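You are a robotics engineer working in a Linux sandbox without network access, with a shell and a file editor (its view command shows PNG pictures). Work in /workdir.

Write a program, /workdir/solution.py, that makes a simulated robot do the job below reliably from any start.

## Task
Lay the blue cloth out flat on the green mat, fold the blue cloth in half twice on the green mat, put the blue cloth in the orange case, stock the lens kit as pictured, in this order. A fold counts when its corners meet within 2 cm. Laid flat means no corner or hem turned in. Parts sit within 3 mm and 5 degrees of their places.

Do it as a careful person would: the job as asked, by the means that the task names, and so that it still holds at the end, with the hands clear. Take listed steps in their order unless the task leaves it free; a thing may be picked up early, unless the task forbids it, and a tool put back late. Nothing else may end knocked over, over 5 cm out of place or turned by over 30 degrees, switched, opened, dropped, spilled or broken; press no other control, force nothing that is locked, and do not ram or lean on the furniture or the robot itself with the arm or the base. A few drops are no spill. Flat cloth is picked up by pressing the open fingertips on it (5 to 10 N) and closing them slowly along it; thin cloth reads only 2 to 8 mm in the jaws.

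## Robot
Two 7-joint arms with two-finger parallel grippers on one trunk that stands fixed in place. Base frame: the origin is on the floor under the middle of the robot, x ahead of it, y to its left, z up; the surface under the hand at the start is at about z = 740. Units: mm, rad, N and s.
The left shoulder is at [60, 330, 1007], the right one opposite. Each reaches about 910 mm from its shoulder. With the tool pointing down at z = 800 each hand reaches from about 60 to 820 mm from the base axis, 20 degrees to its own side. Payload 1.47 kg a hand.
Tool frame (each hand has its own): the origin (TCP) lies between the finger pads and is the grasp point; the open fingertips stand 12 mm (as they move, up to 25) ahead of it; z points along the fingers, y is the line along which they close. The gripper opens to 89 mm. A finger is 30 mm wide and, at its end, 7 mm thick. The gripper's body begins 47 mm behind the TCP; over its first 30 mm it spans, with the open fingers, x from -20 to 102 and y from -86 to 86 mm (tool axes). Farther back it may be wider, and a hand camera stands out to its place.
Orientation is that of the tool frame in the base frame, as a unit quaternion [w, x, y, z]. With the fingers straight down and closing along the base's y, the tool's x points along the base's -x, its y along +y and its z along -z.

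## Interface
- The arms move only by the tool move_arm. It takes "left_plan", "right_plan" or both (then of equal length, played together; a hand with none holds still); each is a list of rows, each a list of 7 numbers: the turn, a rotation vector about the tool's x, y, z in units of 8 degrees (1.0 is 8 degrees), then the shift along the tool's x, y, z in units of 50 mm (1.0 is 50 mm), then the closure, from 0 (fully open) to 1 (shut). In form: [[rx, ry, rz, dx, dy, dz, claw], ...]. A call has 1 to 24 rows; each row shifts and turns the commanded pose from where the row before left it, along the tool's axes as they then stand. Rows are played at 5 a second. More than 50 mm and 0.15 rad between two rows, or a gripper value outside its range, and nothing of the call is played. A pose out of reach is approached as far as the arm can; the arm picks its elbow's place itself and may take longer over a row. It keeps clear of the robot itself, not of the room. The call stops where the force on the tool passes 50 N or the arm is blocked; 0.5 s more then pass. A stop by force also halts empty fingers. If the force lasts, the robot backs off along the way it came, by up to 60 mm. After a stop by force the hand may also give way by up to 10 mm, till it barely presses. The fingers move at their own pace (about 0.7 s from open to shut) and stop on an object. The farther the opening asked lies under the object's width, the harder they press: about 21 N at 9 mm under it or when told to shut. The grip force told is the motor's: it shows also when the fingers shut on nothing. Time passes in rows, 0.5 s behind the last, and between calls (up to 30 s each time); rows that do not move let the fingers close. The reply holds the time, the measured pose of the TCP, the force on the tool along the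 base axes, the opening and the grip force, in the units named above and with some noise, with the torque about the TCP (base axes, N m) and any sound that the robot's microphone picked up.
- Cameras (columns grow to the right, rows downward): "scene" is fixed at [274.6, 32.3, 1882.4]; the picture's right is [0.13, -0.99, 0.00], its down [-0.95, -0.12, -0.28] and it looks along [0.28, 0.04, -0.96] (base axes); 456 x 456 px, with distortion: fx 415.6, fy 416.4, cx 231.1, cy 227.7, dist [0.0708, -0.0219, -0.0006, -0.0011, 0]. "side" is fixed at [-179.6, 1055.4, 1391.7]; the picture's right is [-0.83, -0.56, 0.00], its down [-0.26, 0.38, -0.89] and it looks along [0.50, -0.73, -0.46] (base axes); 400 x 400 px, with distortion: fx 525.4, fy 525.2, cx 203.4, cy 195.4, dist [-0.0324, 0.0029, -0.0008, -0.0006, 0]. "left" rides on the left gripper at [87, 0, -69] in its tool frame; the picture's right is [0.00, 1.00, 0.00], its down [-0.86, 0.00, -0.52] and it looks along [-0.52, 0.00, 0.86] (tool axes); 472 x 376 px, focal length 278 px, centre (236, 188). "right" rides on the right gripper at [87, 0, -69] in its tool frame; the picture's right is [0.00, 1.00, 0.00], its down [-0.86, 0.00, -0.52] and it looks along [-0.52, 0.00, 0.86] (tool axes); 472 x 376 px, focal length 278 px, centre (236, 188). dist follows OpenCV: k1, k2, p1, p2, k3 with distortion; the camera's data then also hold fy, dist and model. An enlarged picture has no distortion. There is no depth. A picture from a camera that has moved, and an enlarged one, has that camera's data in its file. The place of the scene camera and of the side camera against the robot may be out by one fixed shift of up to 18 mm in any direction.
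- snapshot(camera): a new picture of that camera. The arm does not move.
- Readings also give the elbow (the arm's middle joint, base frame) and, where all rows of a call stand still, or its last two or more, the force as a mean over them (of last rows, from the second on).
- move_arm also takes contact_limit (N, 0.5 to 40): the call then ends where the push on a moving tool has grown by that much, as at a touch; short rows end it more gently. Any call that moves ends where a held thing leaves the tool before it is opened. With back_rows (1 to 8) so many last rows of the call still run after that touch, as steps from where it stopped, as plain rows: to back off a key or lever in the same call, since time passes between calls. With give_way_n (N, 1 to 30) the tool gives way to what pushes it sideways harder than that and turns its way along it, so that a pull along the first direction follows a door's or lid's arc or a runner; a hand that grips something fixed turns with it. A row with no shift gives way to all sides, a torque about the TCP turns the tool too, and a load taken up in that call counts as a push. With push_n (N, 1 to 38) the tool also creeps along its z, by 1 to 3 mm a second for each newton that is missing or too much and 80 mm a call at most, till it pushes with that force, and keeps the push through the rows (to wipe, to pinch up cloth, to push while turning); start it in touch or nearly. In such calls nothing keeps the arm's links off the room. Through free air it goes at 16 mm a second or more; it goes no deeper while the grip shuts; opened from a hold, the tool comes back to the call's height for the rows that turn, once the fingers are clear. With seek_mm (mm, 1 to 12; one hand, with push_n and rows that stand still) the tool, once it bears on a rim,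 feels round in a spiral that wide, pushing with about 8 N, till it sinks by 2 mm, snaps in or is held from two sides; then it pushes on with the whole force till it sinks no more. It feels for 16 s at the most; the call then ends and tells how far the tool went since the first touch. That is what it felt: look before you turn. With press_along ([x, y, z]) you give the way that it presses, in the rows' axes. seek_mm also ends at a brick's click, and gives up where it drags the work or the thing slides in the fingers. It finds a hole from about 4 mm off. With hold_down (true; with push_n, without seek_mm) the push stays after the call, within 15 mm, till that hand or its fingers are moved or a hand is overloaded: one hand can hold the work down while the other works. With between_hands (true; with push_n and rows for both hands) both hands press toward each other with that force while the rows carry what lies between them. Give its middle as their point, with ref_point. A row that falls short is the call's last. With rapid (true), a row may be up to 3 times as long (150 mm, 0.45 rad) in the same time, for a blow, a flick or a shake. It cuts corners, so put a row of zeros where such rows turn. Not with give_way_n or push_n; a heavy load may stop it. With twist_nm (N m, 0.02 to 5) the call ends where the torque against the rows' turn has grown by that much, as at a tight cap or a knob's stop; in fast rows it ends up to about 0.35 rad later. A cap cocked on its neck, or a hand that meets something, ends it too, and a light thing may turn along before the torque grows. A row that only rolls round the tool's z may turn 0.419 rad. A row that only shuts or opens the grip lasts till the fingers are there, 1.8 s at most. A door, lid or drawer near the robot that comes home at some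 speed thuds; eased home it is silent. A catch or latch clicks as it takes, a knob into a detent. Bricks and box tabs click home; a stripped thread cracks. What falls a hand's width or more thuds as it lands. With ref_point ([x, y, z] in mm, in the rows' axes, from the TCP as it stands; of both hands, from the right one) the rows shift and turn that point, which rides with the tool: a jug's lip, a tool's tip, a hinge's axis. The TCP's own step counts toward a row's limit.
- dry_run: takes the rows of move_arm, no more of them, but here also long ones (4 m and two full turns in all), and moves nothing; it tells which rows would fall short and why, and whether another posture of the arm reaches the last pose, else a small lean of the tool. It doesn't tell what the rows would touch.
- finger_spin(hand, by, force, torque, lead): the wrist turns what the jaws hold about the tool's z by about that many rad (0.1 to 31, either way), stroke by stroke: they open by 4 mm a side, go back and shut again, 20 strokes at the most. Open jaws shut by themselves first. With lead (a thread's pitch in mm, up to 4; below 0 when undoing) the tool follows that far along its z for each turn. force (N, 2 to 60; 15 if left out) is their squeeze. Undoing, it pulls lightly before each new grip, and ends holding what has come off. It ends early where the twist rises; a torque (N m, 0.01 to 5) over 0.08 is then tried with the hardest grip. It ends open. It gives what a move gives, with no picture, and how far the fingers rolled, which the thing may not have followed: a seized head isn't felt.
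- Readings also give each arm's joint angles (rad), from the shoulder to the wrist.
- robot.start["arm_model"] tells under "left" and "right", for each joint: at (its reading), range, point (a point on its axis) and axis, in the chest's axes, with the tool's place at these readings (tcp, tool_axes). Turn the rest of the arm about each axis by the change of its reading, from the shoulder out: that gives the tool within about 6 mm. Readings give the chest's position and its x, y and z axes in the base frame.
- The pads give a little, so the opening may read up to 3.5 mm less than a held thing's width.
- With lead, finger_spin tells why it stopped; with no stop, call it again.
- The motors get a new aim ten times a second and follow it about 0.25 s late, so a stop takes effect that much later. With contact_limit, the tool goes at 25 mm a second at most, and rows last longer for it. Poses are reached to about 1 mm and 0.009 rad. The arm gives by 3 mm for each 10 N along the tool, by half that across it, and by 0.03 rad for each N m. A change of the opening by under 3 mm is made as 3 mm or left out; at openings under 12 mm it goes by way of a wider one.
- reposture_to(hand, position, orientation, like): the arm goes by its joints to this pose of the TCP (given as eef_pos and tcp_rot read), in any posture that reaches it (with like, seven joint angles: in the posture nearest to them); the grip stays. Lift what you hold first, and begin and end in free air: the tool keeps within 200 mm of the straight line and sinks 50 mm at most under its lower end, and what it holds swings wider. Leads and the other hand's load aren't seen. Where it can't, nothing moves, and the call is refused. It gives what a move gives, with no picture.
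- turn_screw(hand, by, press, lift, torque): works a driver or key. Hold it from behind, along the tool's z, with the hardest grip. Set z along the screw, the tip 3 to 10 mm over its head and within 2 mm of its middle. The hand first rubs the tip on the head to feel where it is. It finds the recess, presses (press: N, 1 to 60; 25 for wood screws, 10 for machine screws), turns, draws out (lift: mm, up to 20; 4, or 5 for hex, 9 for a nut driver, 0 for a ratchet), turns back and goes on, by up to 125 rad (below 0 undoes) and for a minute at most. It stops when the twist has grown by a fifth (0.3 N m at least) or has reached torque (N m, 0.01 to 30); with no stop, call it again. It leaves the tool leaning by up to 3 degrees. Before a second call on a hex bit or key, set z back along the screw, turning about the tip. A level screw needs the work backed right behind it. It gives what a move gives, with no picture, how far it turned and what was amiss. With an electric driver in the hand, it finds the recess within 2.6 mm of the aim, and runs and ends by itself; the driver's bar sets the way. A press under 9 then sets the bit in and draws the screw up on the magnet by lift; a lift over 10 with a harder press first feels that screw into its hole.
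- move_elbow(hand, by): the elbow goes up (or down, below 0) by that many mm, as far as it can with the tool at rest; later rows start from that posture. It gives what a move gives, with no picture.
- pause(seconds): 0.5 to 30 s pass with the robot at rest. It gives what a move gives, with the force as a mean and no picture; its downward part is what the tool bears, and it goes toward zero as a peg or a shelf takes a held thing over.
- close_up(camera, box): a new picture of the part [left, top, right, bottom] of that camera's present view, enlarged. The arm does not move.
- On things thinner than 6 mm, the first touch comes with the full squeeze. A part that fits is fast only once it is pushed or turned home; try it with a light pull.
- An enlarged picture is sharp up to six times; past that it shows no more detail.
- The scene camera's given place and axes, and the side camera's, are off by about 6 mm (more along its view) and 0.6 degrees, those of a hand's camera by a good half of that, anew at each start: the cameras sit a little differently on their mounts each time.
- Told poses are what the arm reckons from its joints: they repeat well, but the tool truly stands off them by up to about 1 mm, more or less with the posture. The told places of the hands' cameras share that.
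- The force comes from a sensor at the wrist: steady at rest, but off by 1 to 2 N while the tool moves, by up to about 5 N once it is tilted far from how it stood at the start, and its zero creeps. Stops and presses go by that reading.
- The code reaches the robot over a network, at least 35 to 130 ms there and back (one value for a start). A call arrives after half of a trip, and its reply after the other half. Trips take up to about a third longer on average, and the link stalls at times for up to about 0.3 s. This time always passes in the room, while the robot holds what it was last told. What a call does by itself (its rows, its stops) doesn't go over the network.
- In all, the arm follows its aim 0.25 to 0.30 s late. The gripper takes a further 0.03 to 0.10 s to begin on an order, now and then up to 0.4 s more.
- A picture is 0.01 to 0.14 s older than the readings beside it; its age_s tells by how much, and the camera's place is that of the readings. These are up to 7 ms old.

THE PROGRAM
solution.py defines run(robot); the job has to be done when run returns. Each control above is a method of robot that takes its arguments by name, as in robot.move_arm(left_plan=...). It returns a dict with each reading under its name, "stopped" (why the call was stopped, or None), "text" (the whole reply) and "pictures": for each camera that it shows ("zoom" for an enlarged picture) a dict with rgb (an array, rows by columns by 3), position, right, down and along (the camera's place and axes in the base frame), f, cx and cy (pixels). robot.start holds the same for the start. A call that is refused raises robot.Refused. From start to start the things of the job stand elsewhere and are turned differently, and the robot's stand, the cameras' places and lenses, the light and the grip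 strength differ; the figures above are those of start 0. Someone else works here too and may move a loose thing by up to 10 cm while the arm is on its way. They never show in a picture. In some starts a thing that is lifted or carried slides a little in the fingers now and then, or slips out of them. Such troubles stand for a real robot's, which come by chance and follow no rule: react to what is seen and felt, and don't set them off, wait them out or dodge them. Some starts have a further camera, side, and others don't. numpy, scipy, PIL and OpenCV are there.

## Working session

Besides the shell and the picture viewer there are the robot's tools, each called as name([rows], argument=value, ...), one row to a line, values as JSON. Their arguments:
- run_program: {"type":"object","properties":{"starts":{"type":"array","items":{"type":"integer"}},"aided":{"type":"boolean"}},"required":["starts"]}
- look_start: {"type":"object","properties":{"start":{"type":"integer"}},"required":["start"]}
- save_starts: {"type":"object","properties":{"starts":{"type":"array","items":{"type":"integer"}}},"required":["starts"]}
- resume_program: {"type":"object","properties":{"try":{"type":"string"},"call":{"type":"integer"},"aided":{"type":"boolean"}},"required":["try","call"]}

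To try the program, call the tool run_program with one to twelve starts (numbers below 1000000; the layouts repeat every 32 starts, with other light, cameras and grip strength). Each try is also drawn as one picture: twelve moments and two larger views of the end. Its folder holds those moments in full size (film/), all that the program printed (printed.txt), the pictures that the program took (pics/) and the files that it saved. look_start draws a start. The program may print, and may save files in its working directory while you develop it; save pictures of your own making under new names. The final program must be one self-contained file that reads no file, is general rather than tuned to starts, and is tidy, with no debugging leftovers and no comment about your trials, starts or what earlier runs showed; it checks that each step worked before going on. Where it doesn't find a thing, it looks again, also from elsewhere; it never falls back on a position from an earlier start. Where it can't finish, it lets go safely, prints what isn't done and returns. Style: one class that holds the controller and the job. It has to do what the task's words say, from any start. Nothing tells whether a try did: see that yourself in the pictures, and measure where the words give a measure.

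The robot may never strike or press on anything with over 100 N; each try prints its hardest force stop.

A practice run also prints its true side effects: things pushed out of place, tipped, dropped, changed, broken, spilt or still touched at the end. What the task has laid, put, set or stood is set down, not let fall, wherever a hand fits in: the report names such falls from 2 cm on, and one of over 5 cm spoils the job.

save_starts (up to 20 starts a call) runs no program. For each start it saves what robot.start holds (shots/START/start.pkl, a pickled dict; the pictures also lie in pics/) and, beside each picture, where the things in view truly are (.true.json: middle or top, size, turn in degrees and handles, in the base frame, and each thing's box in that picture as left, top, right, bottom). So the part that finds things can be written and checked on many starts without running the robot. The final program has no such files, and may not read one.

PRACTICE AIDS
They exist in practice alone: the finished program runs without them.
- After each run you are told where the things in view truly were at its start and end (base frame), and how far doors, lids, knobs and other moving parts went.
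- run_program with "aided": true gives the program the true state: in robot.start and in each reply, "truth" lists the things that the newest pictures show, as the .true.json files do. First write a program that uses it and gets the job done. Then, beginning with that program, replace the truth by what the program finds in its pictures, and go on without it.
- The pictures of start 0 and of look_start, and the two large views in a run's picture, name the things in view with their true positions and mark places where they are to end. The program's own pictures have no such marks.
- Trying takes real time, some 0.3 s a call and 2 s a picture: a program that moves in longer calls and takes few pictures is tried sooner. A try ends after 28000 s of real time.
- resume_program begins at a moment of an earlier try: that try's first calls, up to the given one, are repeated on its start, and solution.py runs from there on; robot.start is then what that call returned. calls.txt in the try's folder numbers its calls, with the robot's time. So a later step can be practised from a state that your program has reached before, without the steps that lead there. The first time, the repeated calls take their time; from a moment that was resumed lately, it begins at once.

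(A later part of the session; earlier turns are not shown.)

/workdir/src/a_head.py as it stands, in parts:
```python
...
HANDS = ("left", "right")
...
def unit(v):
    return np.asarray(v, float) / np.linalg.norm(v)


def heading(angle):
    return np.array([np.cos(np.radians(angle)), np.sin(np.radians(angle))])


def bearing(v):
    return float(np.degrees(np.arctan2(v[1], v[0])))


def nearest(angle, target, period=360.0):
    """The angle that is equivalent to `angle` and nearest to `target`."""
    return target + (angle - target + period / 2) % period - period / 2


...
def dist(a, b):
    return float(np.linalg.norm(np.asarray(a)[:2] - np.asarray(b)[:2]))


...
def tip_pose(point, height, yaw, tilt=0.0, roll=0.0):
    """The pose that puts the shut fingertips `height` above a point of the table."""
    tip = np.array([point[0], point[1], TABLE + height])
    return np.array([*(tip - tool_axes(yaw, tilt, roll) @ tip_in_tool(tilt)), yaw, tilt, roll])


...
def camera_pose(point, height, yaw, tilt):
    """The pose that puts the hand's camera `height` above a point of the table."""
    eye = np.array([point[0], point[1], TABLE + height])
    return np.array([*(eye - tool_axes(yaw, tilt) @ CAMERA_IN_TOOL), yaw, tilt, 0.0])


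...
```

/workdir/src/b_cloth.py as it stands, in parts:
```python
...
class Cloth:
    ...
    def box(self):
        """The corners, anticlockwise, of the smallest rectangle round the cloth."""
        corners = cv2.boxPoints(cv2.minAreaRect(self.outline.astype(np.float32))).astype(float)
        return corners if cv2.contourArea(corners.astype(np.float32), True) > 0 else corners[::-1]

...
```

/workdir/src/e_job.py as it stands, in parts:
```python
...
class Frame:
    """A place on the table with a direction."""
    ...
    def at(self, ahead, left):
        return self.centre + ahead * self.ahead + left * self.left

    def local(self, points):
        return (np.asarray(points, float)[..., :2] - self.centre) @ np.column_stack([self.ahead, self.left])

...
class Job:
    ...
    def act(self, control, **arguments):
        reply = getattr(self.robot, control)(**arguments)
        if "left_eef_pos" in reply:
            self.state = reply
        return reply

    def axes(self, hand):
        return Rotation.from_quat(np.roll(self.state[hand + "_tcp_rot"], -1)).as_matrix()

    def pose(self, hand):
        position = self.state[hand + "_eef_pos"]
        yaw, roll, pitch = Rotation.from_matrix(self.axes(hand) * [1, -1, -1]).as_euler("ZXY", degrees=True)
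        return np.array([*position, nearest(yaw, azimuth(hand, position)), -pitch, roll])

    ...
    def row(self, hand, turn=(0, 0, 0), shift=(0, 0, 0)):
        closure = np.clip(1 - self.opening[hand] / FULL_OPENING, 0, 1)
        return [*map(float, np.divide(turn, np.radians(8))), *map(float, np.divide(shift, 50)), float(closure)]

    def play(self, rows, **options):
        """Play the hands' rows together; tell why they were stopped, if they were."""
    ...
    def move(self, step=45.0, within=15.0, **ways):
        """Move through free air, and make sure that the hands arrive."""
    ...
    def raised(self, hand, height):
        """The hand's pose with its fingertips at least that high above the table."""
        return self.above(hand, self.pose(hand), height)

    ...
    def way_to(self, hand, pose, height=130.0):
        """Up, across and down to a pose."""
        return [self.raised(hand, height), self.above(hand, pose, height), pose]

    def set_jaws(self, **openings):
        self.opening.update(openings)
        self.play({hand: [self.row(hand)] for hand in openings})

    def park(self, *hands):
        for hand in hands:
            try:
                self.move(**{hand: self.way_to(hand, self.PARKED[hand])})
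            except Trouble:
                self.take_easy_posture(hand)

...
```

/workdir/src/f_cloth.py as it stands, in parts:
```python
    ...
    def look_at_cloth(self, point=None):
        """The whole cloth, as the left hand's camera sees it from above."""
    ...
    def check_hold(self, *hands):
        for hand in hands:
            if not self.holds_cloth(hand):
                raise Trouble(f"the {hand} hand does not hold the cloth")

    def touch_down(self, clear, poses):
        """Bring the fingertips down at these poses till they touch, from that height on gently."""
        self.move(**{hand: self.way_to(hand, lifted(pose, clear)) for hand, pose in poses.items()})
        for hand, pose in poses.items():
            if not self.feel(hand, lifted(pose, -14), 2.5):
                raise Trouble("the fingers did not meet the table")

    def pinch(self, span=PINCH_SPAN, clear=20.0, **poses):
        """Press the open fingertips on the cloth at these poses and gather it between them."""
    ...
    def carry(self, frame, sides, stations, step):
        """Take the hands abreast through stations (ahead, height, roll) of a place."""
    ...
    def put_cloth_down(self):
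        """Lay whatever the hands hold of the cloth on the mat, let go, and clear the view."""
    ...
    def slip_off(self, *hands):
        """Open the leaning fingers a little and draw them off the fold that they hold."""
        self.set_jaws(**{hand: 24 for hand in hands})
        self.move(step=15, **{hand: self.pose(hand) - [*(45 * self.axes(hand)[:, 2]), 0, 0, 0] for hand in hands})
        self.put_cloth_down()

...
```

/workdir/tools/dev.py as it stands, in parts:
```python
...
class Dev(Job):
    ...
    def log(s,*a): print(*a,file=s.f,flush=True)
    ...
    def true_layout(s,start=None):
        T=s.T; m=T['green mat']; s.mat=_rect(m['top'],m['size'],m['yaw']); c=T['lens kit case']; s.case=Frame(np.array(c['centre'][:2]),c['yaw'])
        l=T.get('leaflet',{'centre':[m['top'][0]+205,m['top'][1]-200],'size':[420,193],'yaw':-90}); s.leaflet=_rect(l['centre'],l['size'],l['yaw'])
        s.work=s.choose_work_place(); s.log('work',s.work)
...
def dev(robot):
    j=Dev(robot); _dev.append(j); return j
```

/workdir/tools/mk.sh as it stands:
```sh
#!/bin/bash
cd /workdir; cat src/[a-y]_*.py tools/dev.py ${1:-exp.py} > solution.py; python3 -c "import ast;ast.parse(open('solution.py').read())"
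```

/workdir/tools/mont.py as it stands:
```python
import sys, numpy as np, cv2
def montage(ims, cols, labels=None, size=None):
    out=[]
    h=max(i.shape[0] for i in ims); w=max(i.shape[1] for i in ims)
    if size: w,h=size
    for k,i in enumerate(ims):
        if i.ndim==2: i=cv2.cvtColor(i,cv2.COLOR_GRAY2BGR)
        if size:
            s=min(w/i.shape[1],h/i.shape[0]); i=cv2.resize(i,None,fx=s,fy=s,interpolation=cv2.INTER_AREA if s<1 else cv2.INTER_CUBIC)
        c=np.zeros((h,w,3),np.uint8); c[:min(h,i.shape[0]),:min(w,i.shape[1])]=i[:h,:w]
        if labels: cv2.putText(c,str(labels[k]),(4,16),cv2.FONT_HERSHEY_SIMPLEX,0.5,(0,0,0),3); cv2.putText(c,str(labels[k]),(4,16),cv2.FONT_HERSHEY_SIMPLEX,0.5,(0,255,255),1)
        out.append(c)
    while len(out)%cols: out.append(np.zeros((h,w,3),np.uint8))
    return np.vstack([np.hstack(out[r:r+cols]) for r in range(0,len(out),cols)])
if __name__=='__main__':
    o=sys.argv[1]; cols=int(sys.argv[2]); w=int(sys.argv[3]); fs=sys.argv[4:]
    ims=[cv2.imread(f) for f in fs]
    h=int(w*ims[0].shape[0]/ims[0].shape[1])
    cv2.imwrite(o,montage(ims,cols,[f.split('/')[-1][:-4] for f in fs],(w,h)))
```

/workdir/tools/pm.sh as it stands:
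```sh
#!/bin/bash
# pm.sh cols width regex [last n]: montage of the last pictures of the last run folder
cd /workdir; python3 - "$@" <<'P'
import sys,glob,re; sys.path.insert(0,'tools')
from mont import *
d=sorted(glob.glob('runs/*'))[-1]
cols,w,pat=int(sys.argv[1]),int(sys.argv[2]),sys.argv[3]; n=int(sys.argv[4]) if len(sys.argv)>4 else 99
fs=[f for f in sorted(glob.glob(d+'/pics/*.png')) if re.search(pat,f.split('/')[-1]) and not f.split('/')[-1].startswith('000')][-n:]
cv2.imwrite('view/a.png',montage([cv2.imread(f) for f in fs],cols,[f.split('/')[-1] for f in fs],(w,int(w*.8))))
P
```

View /workdir/view/a.png

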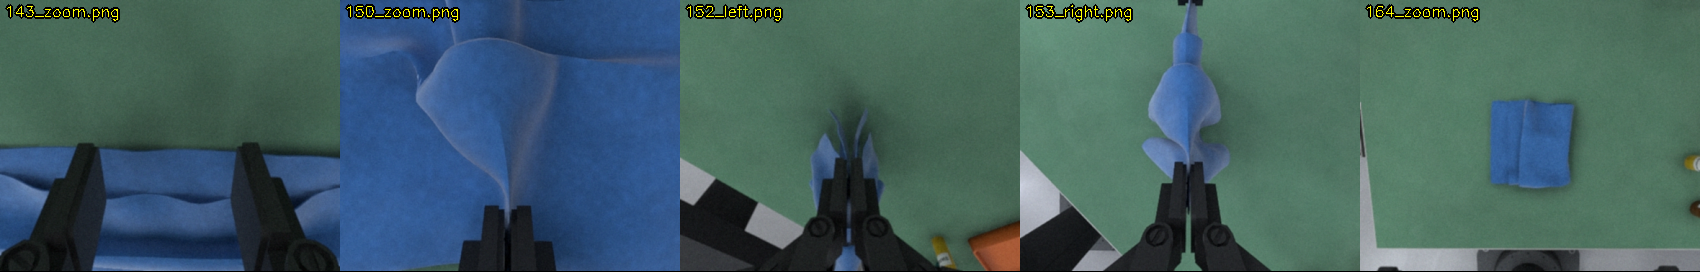

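```bash
cd /workdir && cat > exp.py <<'P'
def gaps(j):
    C=np.array(j.T['blue cloth']['own_corners']); return sorted(int(np.linalg.norm(C[a]-C[b])) for a in range(4) for b in range(a))
def sides(cl): b=cl.box(); return np.round([dist(b[0],b[1]),dist(b[1],b[2])]).tolist()
def lay(j,here,target,sd,H=150):
    j.carry(here,sd,[(0,H,0)],20)
    j.act('snapshot',camera='left')
    n=int(abs(target.angle-here.angle)/15)+1
    for k in range(1,n+1):
        a=k/n; f=Frame(here.centre*(1-a)+target.at(80,0)*a, here.angle*(1-a)+target.angle*a)
        j.carry(f,sd,[(0,H,-20*a)],20)
    j.carry(target, sd, [(80, 130, -25), (30, 105, -30), (-60, 18, -35)], 15)
    j.slip_off(*HANDS)
def fold2(j,cloth,frame,target,span=50):
    corners = cloth.outline[np.argmax(frame.local(cloth.outline) @ [[-1, 1, 1, -1], [-1, -1, 1, 1]], 0)]
    right, left = corners[:2].mean(0), corners[2:].mean(0)
    along = unit(left - right)
    here=Frame((right+left)/2, nearest(bearing(along)-90,frame.angle))
    loc=here.local(cloth.outline); s=loc[np.abs(loc[:,0])<25,1]
    r,l=np.median(s[s<0]),np.median(s[s>0]); yaw=here.angle+90
    j.park('left')
    sd={'right':r+8,'left':l-8}
    j.pinch(span=span,clear=15,right=tip_pose(here.at(0,sd['right']),0,yaw,22),left=tip_pose(here.at(0,sd['left']),0,yaw,-10))
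    lay(j,here,target,sd); return sd
def square(j,cloth,frame,target,depth=34,out=10):
    loc=frame.local(cloth.outline); near=loc[(loc[:,0]<loc[:,0].min()+15)]
    l=near[:,1].max(); r=near[:,1].min(); j.log('edge',l,r)
    sd={'right':r+10,'left':l-10}; yaw=frame.angle+90; span=depth+out
    P={}
    for h,t in (('right',22),('left',-10)):
        e=loc[np.abs(loc[:,1]-sd[h])<10,0].min(); j.log(h,e)
        P[h]=tip_pose(frame.at(e+(depth-out)/2,sd[h]),0,yaw,t,-4); j.opening[h]=span
    j.park('left'); j.touch_down(25,P)
    j.play({h:[j.row(h)]*2 for h in HANDS},push_n=7)
    rows={h:[] for h in HANDS}; n=10
    for o in np.linspace(span,0,n+1)[1:]:
        for h in HANDS: j.opening[h]=o; rows[h].append(j.row(h,shift=j.axes(h).T@[*(frame.ahead*.5*span/n),0]))
    j.play({h:rows[h]+[j.row(h)]*3 for h in HANDS},push_n=7)
    j.move(step=15,**{h:j.raised(h,25) for h in HANDS})
    j.act('close_up',camera='left',box=[106,100,366,330])
    lay(j,Frame(frame.at(e+depth,0),frame.angle),target,sd,160)
def run(robot):
    j=dev(robot); j.act('snapshot',camera='scene'); j.true_layout(); out=[]
    cloth=j.look_at_cloth()
    try:
        fold2(j,cloth,Frame(cloth.centre,-45),Frame(j.work.centre,-45))
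        cloth=j.look_at_cloth(); out.append(('F2',j.n,gaps(j),sides(cloth)))
        square(j,cloth,Frame(j.work.centre,45),Frame(j.work.centre,0))
        cloth=j.look_at_cloth(); out.append(('F3',j.n,gaps(j),sides(cloth)))
    except Exception as e: out.append(repr(e))
    print(out,'%.0f'%(_time.time()-j.t0))
P
tools/mk.sh
```

```text
(no output)
```

resume_program(try="019_start14", call=100, aided=true)

```text
start 14: the program ran to its end; ended at 316 s after 28 calls; force stops 0; side effects: lk cloth is still touched; picture: runs/028_start14/film.png
truly, at the start (base frame, mm): blue cloth middle [627.0, -12.0, 762.0], its own corners [[585.0, 70.0, 742.0], [581.0, -25.0, 741.0], [645.0, -141.0, 741.0], [726.0, 49.0, 741.0]], 26% lying open; green mat top [675.0, -195.0, 740.0], turned 90.0 degrees; orange case top [654.0, -460.0, 744.0], turned 82.0 degrees; lens kit case middle [649.0, -498.0, 754.0], turned -98.0 degrees; lens fluid bottle middle [440.0, -330.0, 778.0], turned 69.0 degrees; swab tube middle [527.0, -308.0, 781.0], turned -157.0 degrees; tissue pot middle [486.0, -400.0, 763.0], turned -135.0 degrees; pen torch middle [471.0, -605.0, 772.0], turned -140.0 degrees; pocket microscope middle [428.0, -512.0, 764.0], turned 123.0 degrees
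truly, at the end (base frame, mm): blue cloth middle [504.0, -19.0, 828.0], its own corners [[523.0, 0.0, 742.0], [554.0, -56.0, 769.0], [530.0, -96.0, 777.0], [531.0, -35.0, 741.0]], 14% lying open; green mat top [675.0, -195.0, 740.0], turned 90.0 degrees; orange case top [654.0, -460.0, 744.0], turned 82.0 degrees; lens kit case middle [649.0, -498.0, 754.0], turned -98.0 degrees; lens fluid bottle middle [440.0, -330.0, 778.0], turned 69.0 degrees; swab tube middle [527.0, -308.0, 781.0], turned -157.0 degrees; tissue pot middle [486.0, -400.0, 763.0], turned -135.0 degrees; pen torch middle [471.0, -605.0, 772.0], turned -140.0 degrees; pocket microscope middle [428.0, -512.0, 764.0], turned 123.0 degrees
[('F2', 19, [13, 15, 43, 51, 55, 64], [165.0, 167.0]), "Trouble('the right hand does not hold the cloth')"] 130
```

```bash
cd /workdir && cat runs/028_start14/log.txt | cut -c1-130 | sed -n '20,36p'; tools/pm.sh 5 340 'zoom|left|right' 5
```

```text
19 close_up [[657, 3, 742], [652, -11, 744], [612, -43, 741], [613, -30, 741]] 0.28 766.0
edge 64.36155019495166 -66.4680374315355
right -90.42324839387796
left -81.27915082049782
20 t300 move<park L[400, 481, 295, 20, 0, 0] F[0, 0, 0] w43.9 
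21 t306 move<touch_down L[479, -21, 26, 135, -10, -4] F[-1, 0, 0] w43.9 R[552, -105, 26, 135, 22, -4] F[0, 0, 0] w43.7 
22 t307 feel<touch_down R[551, -106, 20, 135, 22, -4] F[0, 0, 0] w43.7 stopped in row 2 (right hand): the force on the tool change
23 t309 feel<touch_down L[478, -20, 0, 135, -10, -4] F[-1, 1, 2] w43.9 stopped in row 4 (left hand): the force on the tool changed
24 t310  L[478, -20, 0, 135, -10, -4] F[-3, 2, 6] w44.9 R[550, -103, 15, 135, 22, -4] F[0, 0, 0] w43.7 
25 t313  L[492, -7, 1, 135, -11, -4] F[-6, 1, 6] w1.9 R[564, -85, 6, 135, 23, -4] F[2, -4, 4] w0.0 
26 t314 move L[492, -4, 19, 135, -10, -4] F[-4, 2, -3] w1.9 R[564, -85, 24, 135, 23, -4] F[3, -2, 3] w0.0 
27 close_up [[655, 3, 742], [649, -3, 744], [613, -43, 741], [613, -31, 740]] 0.26 784.0
28 t316 move<carry L[495, -4, 160, 135, -10, 0] F[-4, 4, -4] w1.9 R[569, -82, 160, 135, 23, 0] F[3, -5, 4] w0.0 
```

View /workdir/view/a.png

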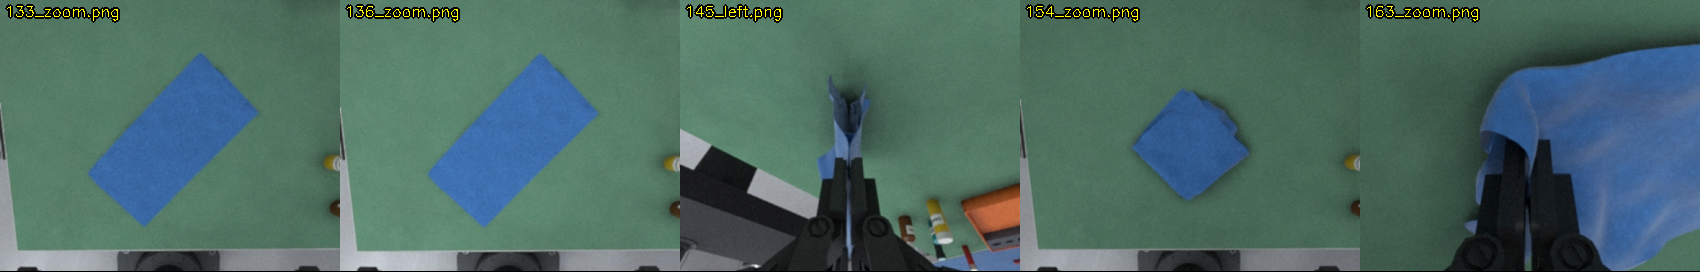

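```bash
cd /workdir && cat > exp.py <<'P'
def gaps(j):
    C=np.array(j.T['blue cloth']['own_corners']); return sorted(int(np.linalg.norm(C[a]-C[b])) for a in range(4) for b in range(a))
def sides(cl): b=cl.box(); return np.round([dist(b[0],b[1]),dist(b[1],b[2])]).tolist()
def square(j,cloth,frame,target,depth=36,out=10):
    loc=frame.local(cloth.outline); near=loc[(loc[:,0]<loc[:,0].min()+25)]
    l=near[:,1].max(); r=near[:,1].min(); j.log('edge',l,r)
    m=(l+r)/2; h='right'; yaw=frame.angle+90; span=depth+out
    e=loc[np.abs(loc[:,1]-m)<15,0].min(); j.opening[h]=span
    j.park('left'); j.touch_down(25,{h:tip_pose(frame.at(e+(depth-out)/2,m),0,yaw,0,-5)})
    j.play({h:[j.row(h)]*2},push_n=7)
    rows=[]; n=10
    for o in np.linspace(span,0,n+1)[1:]:
        j.opening[h]=o; rows.append(j.row(h,shift=j.axes(h).T@[*(frame.ahead*.5*span/n),0]))
    j.play({h:rows+[j.row(h)]*3},push_n=7)
    j.move(step=15,right=j.raised(h,25))
    j.act('close_up',camera=h,box=[106,100,366,330])
    j.carry(Frame(frame.at(e+depth,m),frame.angle),{h:0},[(60,160,0)],20)
    j.move(left=j.way_to('left',camera_pose(np.array([600,260]),260,-90,75)))
    j.act('snapshot',camera='left'); j.act('snapshot',camera='right')
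    j.carry(target,{h:0},[(80,160,-10),(80, 130, -25), (30, 105, -30), (-60, 18, -35)], 15)
    j.act('snapshot',camera='left')
    j.slip_off(h)
def run(robot):
    j=dev(robot); j.act('snapshot',camera='scene'); j.true_layout(); out=[]
    cloth=j.look_at_cloth()
    try:
        square(j,cloth,Frame(j.work.centre,45),Frame(j.work.centre,0))
        cloth=j.look_at_cloth(); out.append(('F3',j.n,gaps(j),sides(cloth)))
    except Exception as e: out.append(repr(e))
    print(out,'%.0f'%(_time.time()-j.t0))
P
tools/mk.sh
```

```text
(no output)
```

resume_program(try="028_start14", call=119, aided=true)

```text
start 14: the program ran to its end; ended at 338 s after 22 calls; force stops 0; side effects: none; picture: runs/029_start14/film.png
truly, at the start (base frame, mm): blue cloth middle [627.0, -12.0, 762.0], its own corners [[585.0, 70.0, 742.0], [581.0, -25.0, 741.0], [645.0, -141.0, 741.0], [726.0, 49.0, 741.0]], 26% lying open; green mat top [675.0, -195.0, 740.0], turned 90.0 degrees; orange case top [654.0, -460.0, 744.0], turned 82.0 degrees; lens kit case middle [649.0, -498.0, 754.0], turned -98.0 degrees; lens fluid bottle middle [440.0, -330.0, 778.0], turned 69.0 degrees; swab tube middle [527.0, -308.0, 781.0], turned -157.0 degrees; tissue pot middle [486.0, -400.0, 763.0], turned -135.0 degrees; pen torch middle [471.0, -605.0, 772.0], turned -140.0 degrees; pocket microscope middle [428.0, -512.0, 764.0], turned 123.0 degrees
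truly, at the end (base frame, mm): blue cloth middle [550.0, -12.0, 747.0], its own corners [[634.0, -70.0, 741.0], [619.0, -72.0, 748.0], [583.0, -89.0, 741.0], [583.0, -74.0, 741.0]], 28% lying open; green mat top [675.0, -195.0, 740.0], turned 90.0 degrees; orange case top [654.0, -460.0, 744.0], turned 82.0 degrees; lens kit case middle [649.0, -498.0, 754.0], turned -98.0 degrees; lens fluid bottle middle [440.0, -330.0, 778.0], turned 69.0 degrees; swab tube middle [527.0, -308.0, 781.0], turned -157.0 degrees; tissue pot middle [486.0, -400.0, 763.0], turned -135.0 degrees; pen torch middle [471.0, -605.0, 772.0], turned -140.0 degrees; pocket microscope middle [428.0, -512.0, 764.0], turned 123.0 degrees
[('F3', 22, [15, 16, 36, 40, 51, 54], [167.0, 169.0])] 96
```

```bash
cd /workdir && cat runs/029_start14/log.txt | cut -c1-130 | sed -n '5,24p'; tools/pm.sh 5 340 'zoom|left|right' 5
```

```text
edge 79.63861639517177 -66.46803743153555
4 t302 move<park L[399, 479, 294, 20, 0, 0] F[0, 0, 0] w88.8 
5 t307 move<touch_down R[510, -55, 26, 135, 0, -5] F[0, 0, 0] w45.6 
6 t309 feel<touch_down R[511, -55, 0, 135, 0, -5] F[-1, 0, 1] w46.1 stopped in row 4 (right hand): the force on the tool changed b
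7 t310  R[511, -55, 0, 135, 0, -5] F[-4, -1, 9] w46.8 
8 t313  R[527, -40, 1, 135, 0, -5] F[-3, -3, 7] w6.7 
9 t315 move R[527, -39, 23, 135, 0, -5] F[0, 0, 0] w2.4 
10 close_up [[657, 3, 742], [649, -7, 749], [614, -44, 740], [612, -32, 740]] 0.25 794.0
11 t317 move<carry R[569, 3, 159, 135, 0, 0] F[0, 0, 0] w2.4 
12 t321 move L[600, 194, 140, -90, 75, 0] F[1, -2, 1] w88.8 
13 snapshot [[603, -45, 764], [632, -23, 787], [606, -58, 817], [590, -59, 811]] 0.09 931.0
14 snapshot [[603, -45, 764], [632, -23, 787], [606, -58, 817], [590, -59, 811]] 0.09 931.0
15 t327 move<carry R[504, -10, 17, 90, 0, -35] F[0, 0, 0] w2.4 
16 snapshot [[634, -70, 741], [619, -72, 749], [584, -88, 741], [584, -73, 741]] 0.27 783.0
17 t328 set_jaws<slip_off R[504, -10, 18, 90, 0, -35] F[0, 0, 0] w23.5 
18 t329 move<slip_off R[479, -10, 55, 90, 0, -35] F[0, 0, 0] w23.5 
19 t331 move<put_cloth_down<slip_off L[600, 195, 140, -90, 75, 0] F[1, -2, 1] w88.8 R[479, -9, 131, 90, 0, -35] F[0, 0, 0] w88.8 
20 t334 move<park<put_cloth_down R[380, -331, 294, 20, 0, 0] F[-1, 0, 0] w88.8 
21 t338 move<look_down<look_at_cloth L[502, -9, 460, 0, 19, 0] F[-1, 0, 0] w88.8 
22 close_up [[634, -70, 741], [619, -72, 748], [583, -89, 741], [583, -74, 741]] 0.28 778.0
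```

View /workdir/view/a.png

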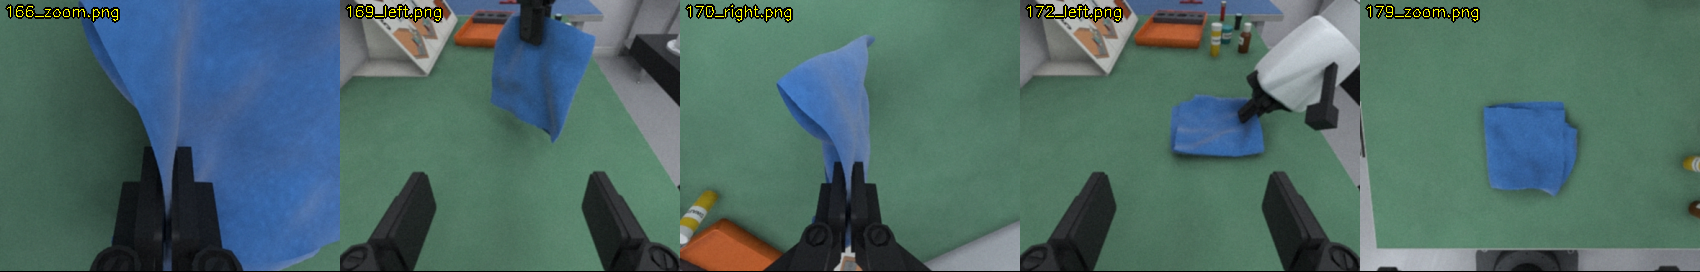

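```bash
cd /workdir && cat > exp.py <<'P'
def gaps(j):
    C=np.array(j.T['blue cloth']['own_corners']); return sorted(int(np.linalg.norm(C[a]-C[b])) for a in range(4) for b in range(a))
def sides(cl): b=cl.box(); return np.round([dist(b[0],b[1]),dist(b[1],b[2])]).tolist()
def edge_pinch(j,h,edge,inward,yaw,tilt=0,depth=32,out=10,roll=4,push=7):
    span=depth+out
    j.opening[h]=span
    sgn=np.sign(heading(yaw+90)@inward)
    j.touch_down(20,{h:tip_pose(edge+inward*(depth-out)/2,0,yaw,tilt,sgn*roll)})
    j.play({h:[j.row(h)]*2},push_n=push)
    rows=[]; n=10
    for k,o in enumerate(np.linspace(span,0,n+1)[1:]):
        j.opening[h]=o; rows.append(j.row(h,shift=j.axes(h).T@[*(inward*.5*span/n),0]))
    j.play({h:rows+[j.row(h)]*3},push_n=push)
def run(robot):
    j=dev(robot); j.act('snapshot',camera='scene'); j.true_layout(); out=[]
    cloth=j.look_at_cloth(); h='right'
    try:
        F=Frame(cloth.box().mean(0),-45); loc=F.local(cloth.outline); e=loc[np.abs(loc[:,1])<15,0].max()
        j.move(left=j.way_to('left',camera_pose(np.array([380,260]),330,-50,62)))
        edge_pinch(j,h,F.at(e,0),-F.ahead,45)
        j.carry(F,{h:0},[(e-35,25,0),(60,130,0),(40,290,0),(90,290,0)],20)
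        j.act('snapshot',camera='left'); j.act('snapshot',camera='right')
        j.carry(F,{h:0},[(75,268,0),(-85,108,0)],15)
        j.act('snapshot',camera='left'); j.act('snapshot',camera='right')
        j.carry(F,{h:0},[(-40,100,0),(10,70,0),(43,12,0)],15)
        j.act('snapshot',camera='left')
        j.set_jaws(right=50); j.move(step=15,right=j.raised(h,60))
        j.put_cloth_down()
        cloth=j.look_at_cloth(); out.append(('F3',j.n,gaps(j),sides(cloth)))
    except Exception as e: out.append(repr(e))
    print(out,'%.0f'%(_time.time()-j.t0))
P
tools/mk.sh
```

```text
(no output)
```

resume_program(try="019_start14", call=100, aided=true)

```text
start 14: the program ran to its end; ended at 293 s after 22 calls; force stops 0; side effects: none; picture: runs/030_start14/film.png
truly, at the start (base frame, mm): blue cloth middle [627.0, -12.0, 762.0], its own corners [[585.0, 70.0, 742.0], [581.0, -25.0, 741.0], [645.0, -141.0, 741.0], [726.0, 49.0, 741.0]], 26% lying open; green mat top [675.0, -195.0, 740.0], turned 90.0 degrees; orange case top [654.0, -460.0, 744.0], turned 82.0 degrees; lens kit case middle [649.0, -498.0, 754.0], turned -98.0 degrees; lens fluid bottle middle [440.0, -330.0, 778.0], turned 69.0 degrees; swab tube middle [527.0, -308.0, 781.0], turned -157.0 degrees; tissue pot middle [486.0, -400.0, 763.0], turned -135.0 degrees; pen torch middle [471.0, -605.0, 772.0], turned -140.0 degrees; pocket microscope middle [428.0, -512.0, 764.0], turned 123.0 degrees
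truly, at the end (base frame, mm): blue cloth middle [576.0, -29.0, 748.0], its own corners [[673.0, -40.0, 741.0], [637.0, 0.0, 758.0], [580.0, -87.0, 760.0], [594.0, 13.0, 740.0]], 24% lying open; green mat top [675.0, -195.0, 740.0], turned 90.0 degrees; orange case top [654.0, -460.0, 744.0], turned 82.0 degrees; lens kit case middle [649.0, -498.0, 754.0], turned -98.0 degrees; lens fluid bottle middle [440.0, -330.0, 778.0], turned 69.0 degrees; swab tube middle [527.0, -308.0, 781.0], turned -157.0 degrees; tissue pot middle [486.0, -400.0, 763.0], turned -135.0 degrees; pen torch middle [471.0, -605.0, 772.0], turned -140.0 degrees; pocket microscope middle [428.0, -512.0, 764.0], turned 123.0 degrees
[('F3', 22, [48, 56, 95, 102, 104, 105], [163.0, 164.0])] 68
```

```bash
cd /workdir && cat runs/030_start14/log.txt | cut -c1-130 | sed -n '8,26p' | grep -v move; tools/pm.sh 3 420 'zoom|left|right' 6
```

```text
7 t268  R[664, -111, 1, 45, 0, 4] F[-2, -2, 6] w42.5 
8 t271  R[651, -97, 2, 45, 0, 3] F[2, -2, 6] w5.3 
10 snapshot [[673, -42, 743], [670, -29, 1027], [680, -182, 874], [594, 13, 744]] 0.18 1037.0
11 snapshot [[673, -41, 744], [664, -25, 1026], [678, -181, 873], [594, 13, 744]] 0.18 1037.0
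13 snapshot [[673, -40, 741], [503, 93, 835], [579, -88, 763], [594, 13, 741]] 0.27 860.0
14 snapshot [[673, -40, 741], [503, 92, 835], [579, -88, 763], [594, 13, 741]] 0.27 860.0
16 snapshot [[673, -40, 741], [643, -7, 763], [579, -87, 759], [594, 13, 740]] 0.22 773.0
17 t285 set_jaws R[595, -43, 11, 45, 0, 0] F[0, 1, 0] w49.7 
22 close_up [[673, -40, 741], [637, 0, 758], [580, -87, 760], [594, 13, 740]] 0.24 769.0
```

View /workdir/view/a.png

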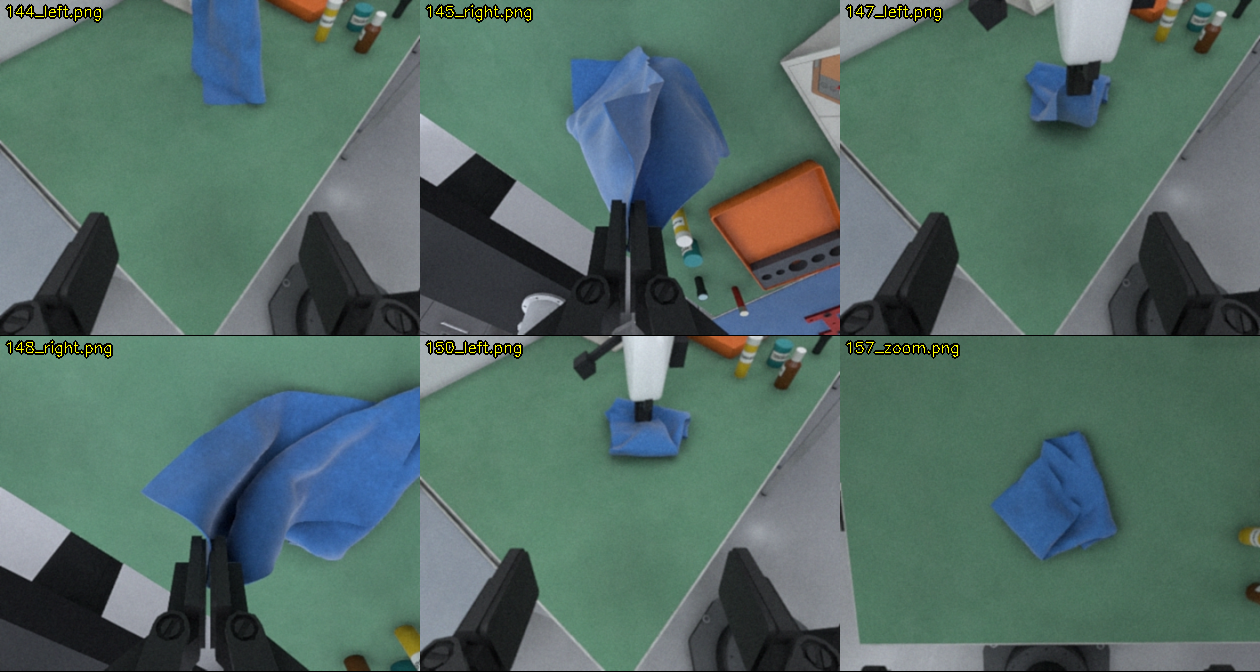

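```bash
cd /workdir && cat > exp.py <<'P'
def gaps(j):
    C=np.array(j.T['blue cloth']['own_corners']); return sorted(int(np.linalg.norm(C[a]-C[b])) for a in range(4) for b in range(a))
def sides(cl): b=cl.box(); return np.round([dist(b[0],b[1]),dist(b[1],b[2])]).tolist()
def edge_pinch(j,inward,grips,depth=34,out=10,roll=4,push=7):
    span=depth+out; P={}
    for h,(edge,yaw,tilt) in grips.items():
        j.opening[h]=span
        P[h]=tip_pose(edge+inward*(depth-out)/2,0,yaw,tilt,np.sign(heading(yaw+90)@inward)*roll)
    j.touch_down(25,P)
    j.play({h:[j.row(h)]*2 for h in P},push_n=push)
    rows={h:[] for h in P}; n=10
    for o in np.linspace(span,0,n+1)[1:]:
        for h in P: j.opening[h]=o; rows[h].append(j.row(h,shift=j.axes(h).T@[*(inward*.5*span/n),0]))
    j.play({h:rows[h]+[j.row(h)]*3 for h in P},push_n=push)
SG={'left':1,'right':-1}
def book(F,beta,H,lean,arm=75,tilt=-10):
    """F.centre: middle between the grips"""
    return {h:tip_pose(F.at(0,SG[h]*arm*np.sin(np.radians(beta))),H[h] if isinstance(H,dict) else H,F.angle+SG[h]*beta,tilt,-SG[h]*lean[h]) for h in HANDS}
def go(j,L,step): j.move(step=step,**{h:[p[h] for p in L] for h in HANDS}); j.check_hold(*HANDS)
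def run(robot):
    j=dev(robot); j.act('snapshot',camera='scene'); j.true_layout(); out=[]
    cloth=j.look_at_cloth()
    try:
        b=cloth.box(); F=Frame(b.mean(0),nearest(bearing(b[1]-b[0]),45,90)); loc=F.local(cloth.outline)
        e={h:loc[np.abs(loc[:,1]-SG[h]*75)<15,0].min() for h in HANDS}; j.log(e)
        j.park('left')
        edge_pinch(j,F.ahead,{h:(F.at(e[h],SG[h]*87),F.angle+SG[h]*90,-10) for h in HANDS})
        z={'left':0,'right':0}
        G=Frame(F.at(e['left']+34,0),F.angle)
        go(j,[book(G,90,25,z,87),book(Frame(G.at(50,0),G.angle),90,150,z,87)],15)
        j.act('snapshot',camera='side')
        W=Frame(j.work.at(0,-70),0)
        go(j,[book(Frame((G.at(50,0)+W.centre)/2,22),90,150,z,87),book(W,90,150,z,87)],20)
        j.act('close_up',camera='side',box=[60,100,260,300])
        go(j,[book(W,be,150,{h:min(35,(90-be)*.55) for h in HANDS},87) for be in (75,60,45,30,20,12)],15)
        j.act('close_up',camera='side',box=[60,100,260,300]); j.act('snapshot',camera='left'); j.act('snapshot',camera='right')
        go(j,[book(Frame(W.at(0,t),0),12,{'left':H,'right':H+d},{'left':35+a,'right':35-a},87) for t,H,d,a in ((5,128,0,0),(50,95,5,5),(130,22,10,12))],12)
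        j.act('snapshot',camera='right')
        j.set_jaws(left=24); j.move(step=15,left=j.pose('left')-[*(70*j.axes('left')[:,2]),0,0,0]); j.opening['left']=89; j.move(left=j.pose('left')+[0,120,100,0,0,0])
        j.move(step=10,right=tip_pose(W.at(0,130+18),15,-5,-10,-20))
        j.slip_off('right')
        cloth=j.look_at_cloth(); out.append(('F3',j.n,gaps(j),sides(cloth)))
    except Exception as e: out.append(repr(e))
    print(out,'%.0f'%(_time.time()-j.t0))
P
tools/mk.sh
```

```text
(no output)
```

resume_program(try="019_start14", call=100, aided=true)

```text
start 14: the program ran to its end; ended at 296 s after 25 calls; force stops 0; side effects: lk cloth is still touched; picture: runs/031_start14/film.png
truly, at the start (base frame, mm): blue cloth middle [627.0, -12.0, 762.0], its own corners [[585.0, 70.0, 742.0], [581.0, -25.0, 741.0], [645.0, -141.0, 741.0], [726.0, 49.0, 741.0]], 26% lying open; green mat top [675.0, -195.0, 740.0], turned 90.0 degrees; orange case top [654.0, -460.0, 744.0], turned 82.0 degrees; lens kit case middle [649.0, -498.0, 754.0], turned -98.0 degrees; lens fluid bottle middle [440.0, -330.0, 778.0], turned 69.0 degrees; swab tube middle [527.0, -308.0, 781.0], turned -157.0 degrees; tissue pot middle [486.0, -400.0, 763.0], turned -135.0 degrees; pen torch middle [471.0, -605.0, 772.0], turned -140.0 degrees; pocket microscope middle [428.0, -512.0, 764.0], turned 123.0 degrees
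truly, at the end (base frame, mm): blue cloth middle [552.0, 24.0, 749.0], its own corners [[636.0, -13.0, 741.0], [609.0, -44.0, 741.0], [611.0, -52.0, 741.0], [605.0, -37.0, 741.0]], 25% lying open; green mat top [675.0, -195.0, 740.0], turned 90.0 degrees; orange case top [654.0, -460.0, 744.0], turned 82.0 degrees; lens kit case middle [649.0, -498.0, 754.0], turned -98.0 degrees; lens fluid bottle middle [440.0, -330.0, 778.0], turned 69.0 degrees; swab tube middle [527.0, -308.0, 781.0], turned -157.0 degrees; tissue pot middle [486.0, -400.0, 763.0], turned -135.0 degrees; pen torch middle [471.0, -605.0, 772.0], turned -140.0 degrees; pocket microscope middle [428.0, -512.0, 764.0], turned 123.0 degrees
["Trouble('the right hand did not get to [566.  85. 824.]')"] 131
```

```bash
cd /workdir && cat runs/031_start14/log.txt | cut -c1-130 | sed -n '9,26p'; tools/pm.sh 4 380 'zoom|left|right|side' 7
```

```text
7 t271 feel<touch_down R[582, -117, 1, -45, -10, 4] F[-1, 0, 1] w43.9 stopped in row 4 (right hand): the force on the tool changed
8 t272  L[460, 5, 0, 135, -10, -4] F[-4, 2, 8] w44.9 R[582, -117, 1, -45, -10, 4] F[-2, 0, 8] w43.9 
9 t276  L[477, 19, 0, 135, -10, -4] F[-2, -2, 8] w2.9 R[597, -102, 1, -45, -10, 4] F[-4, -3, 7] w6.0 
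10 t278 move L[510, 58, 147, 135, -10, 0] F[1, -1, 0] w2.9 R[634, -65, 148, -45, -10, 0] F[-1, 1, 0] w3.1 
11 snapshot [[469, 86, 780], [679, -86, 769], [673, -96, 768], [476, 76, 762]] 0.12 910.0
12 t280 move L[565, 7, 150, 90, -10, 0] F[1, -1, 0] w2.9 R[565, -167, 151, -90, -10, 0] F[-1, 0, 0] w3.1 
13 close_up [[557, 59, 783], [578, -214, 772], [557, -220, 773], [552, 40, 763]] 0.11 913.0
14 t284 move L[565, -62, 150, 12, -10, -35] F[0, -1, 0] w2.9 R[565, -98, 150, -12, -10, 35] F[0, 0, 0] w3.1 
15 close_up [[614, -44, 781], [610, -92, 772], [614, -96, 770], [591, -51, 764]] 0.1 907.0
16 snapshot [[613, -44, 781], [610, -91, 772], [613, -96, 770], [590, -52, 763]] 0.1 907.0
17 snapshot [[611, -45, 780], [610, -91, 772], [613, -96, 770], [590, -53, 763]] 0.11 907.0
18 t288 move L[564, 68, 22, 12, -10, -47] F[1, -2, 1] w2.9 R[565, 32, 32, -12, -10, 23] F[0, 0, 0] w3.1 
19 snapshot [[636, -22, 741], [609, -61, 741], [608, -73, 741], [602, -46, 742]] 0.24 785.0
20 t289 set_jaws L[564, 68, 22, 12, -10, -47] F[1, -2, 0] w23.5 
21 t291 move L[566, 120, 69, 12, -10, -47] F[1, -2, 1] w23.5 
22 t292 move L[566, 238, 169, 12, -10, -47] F[1, -2, 0] w88.3 
23 t294 move R[564, 65, 16, -5, -10, -16] F[-1, 0, 0] w3.1 
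24 t295 set_jaws<slip_off R[564, 65, 16, -5, -10, -16] F[-1, 0, 0] w24.0 
```

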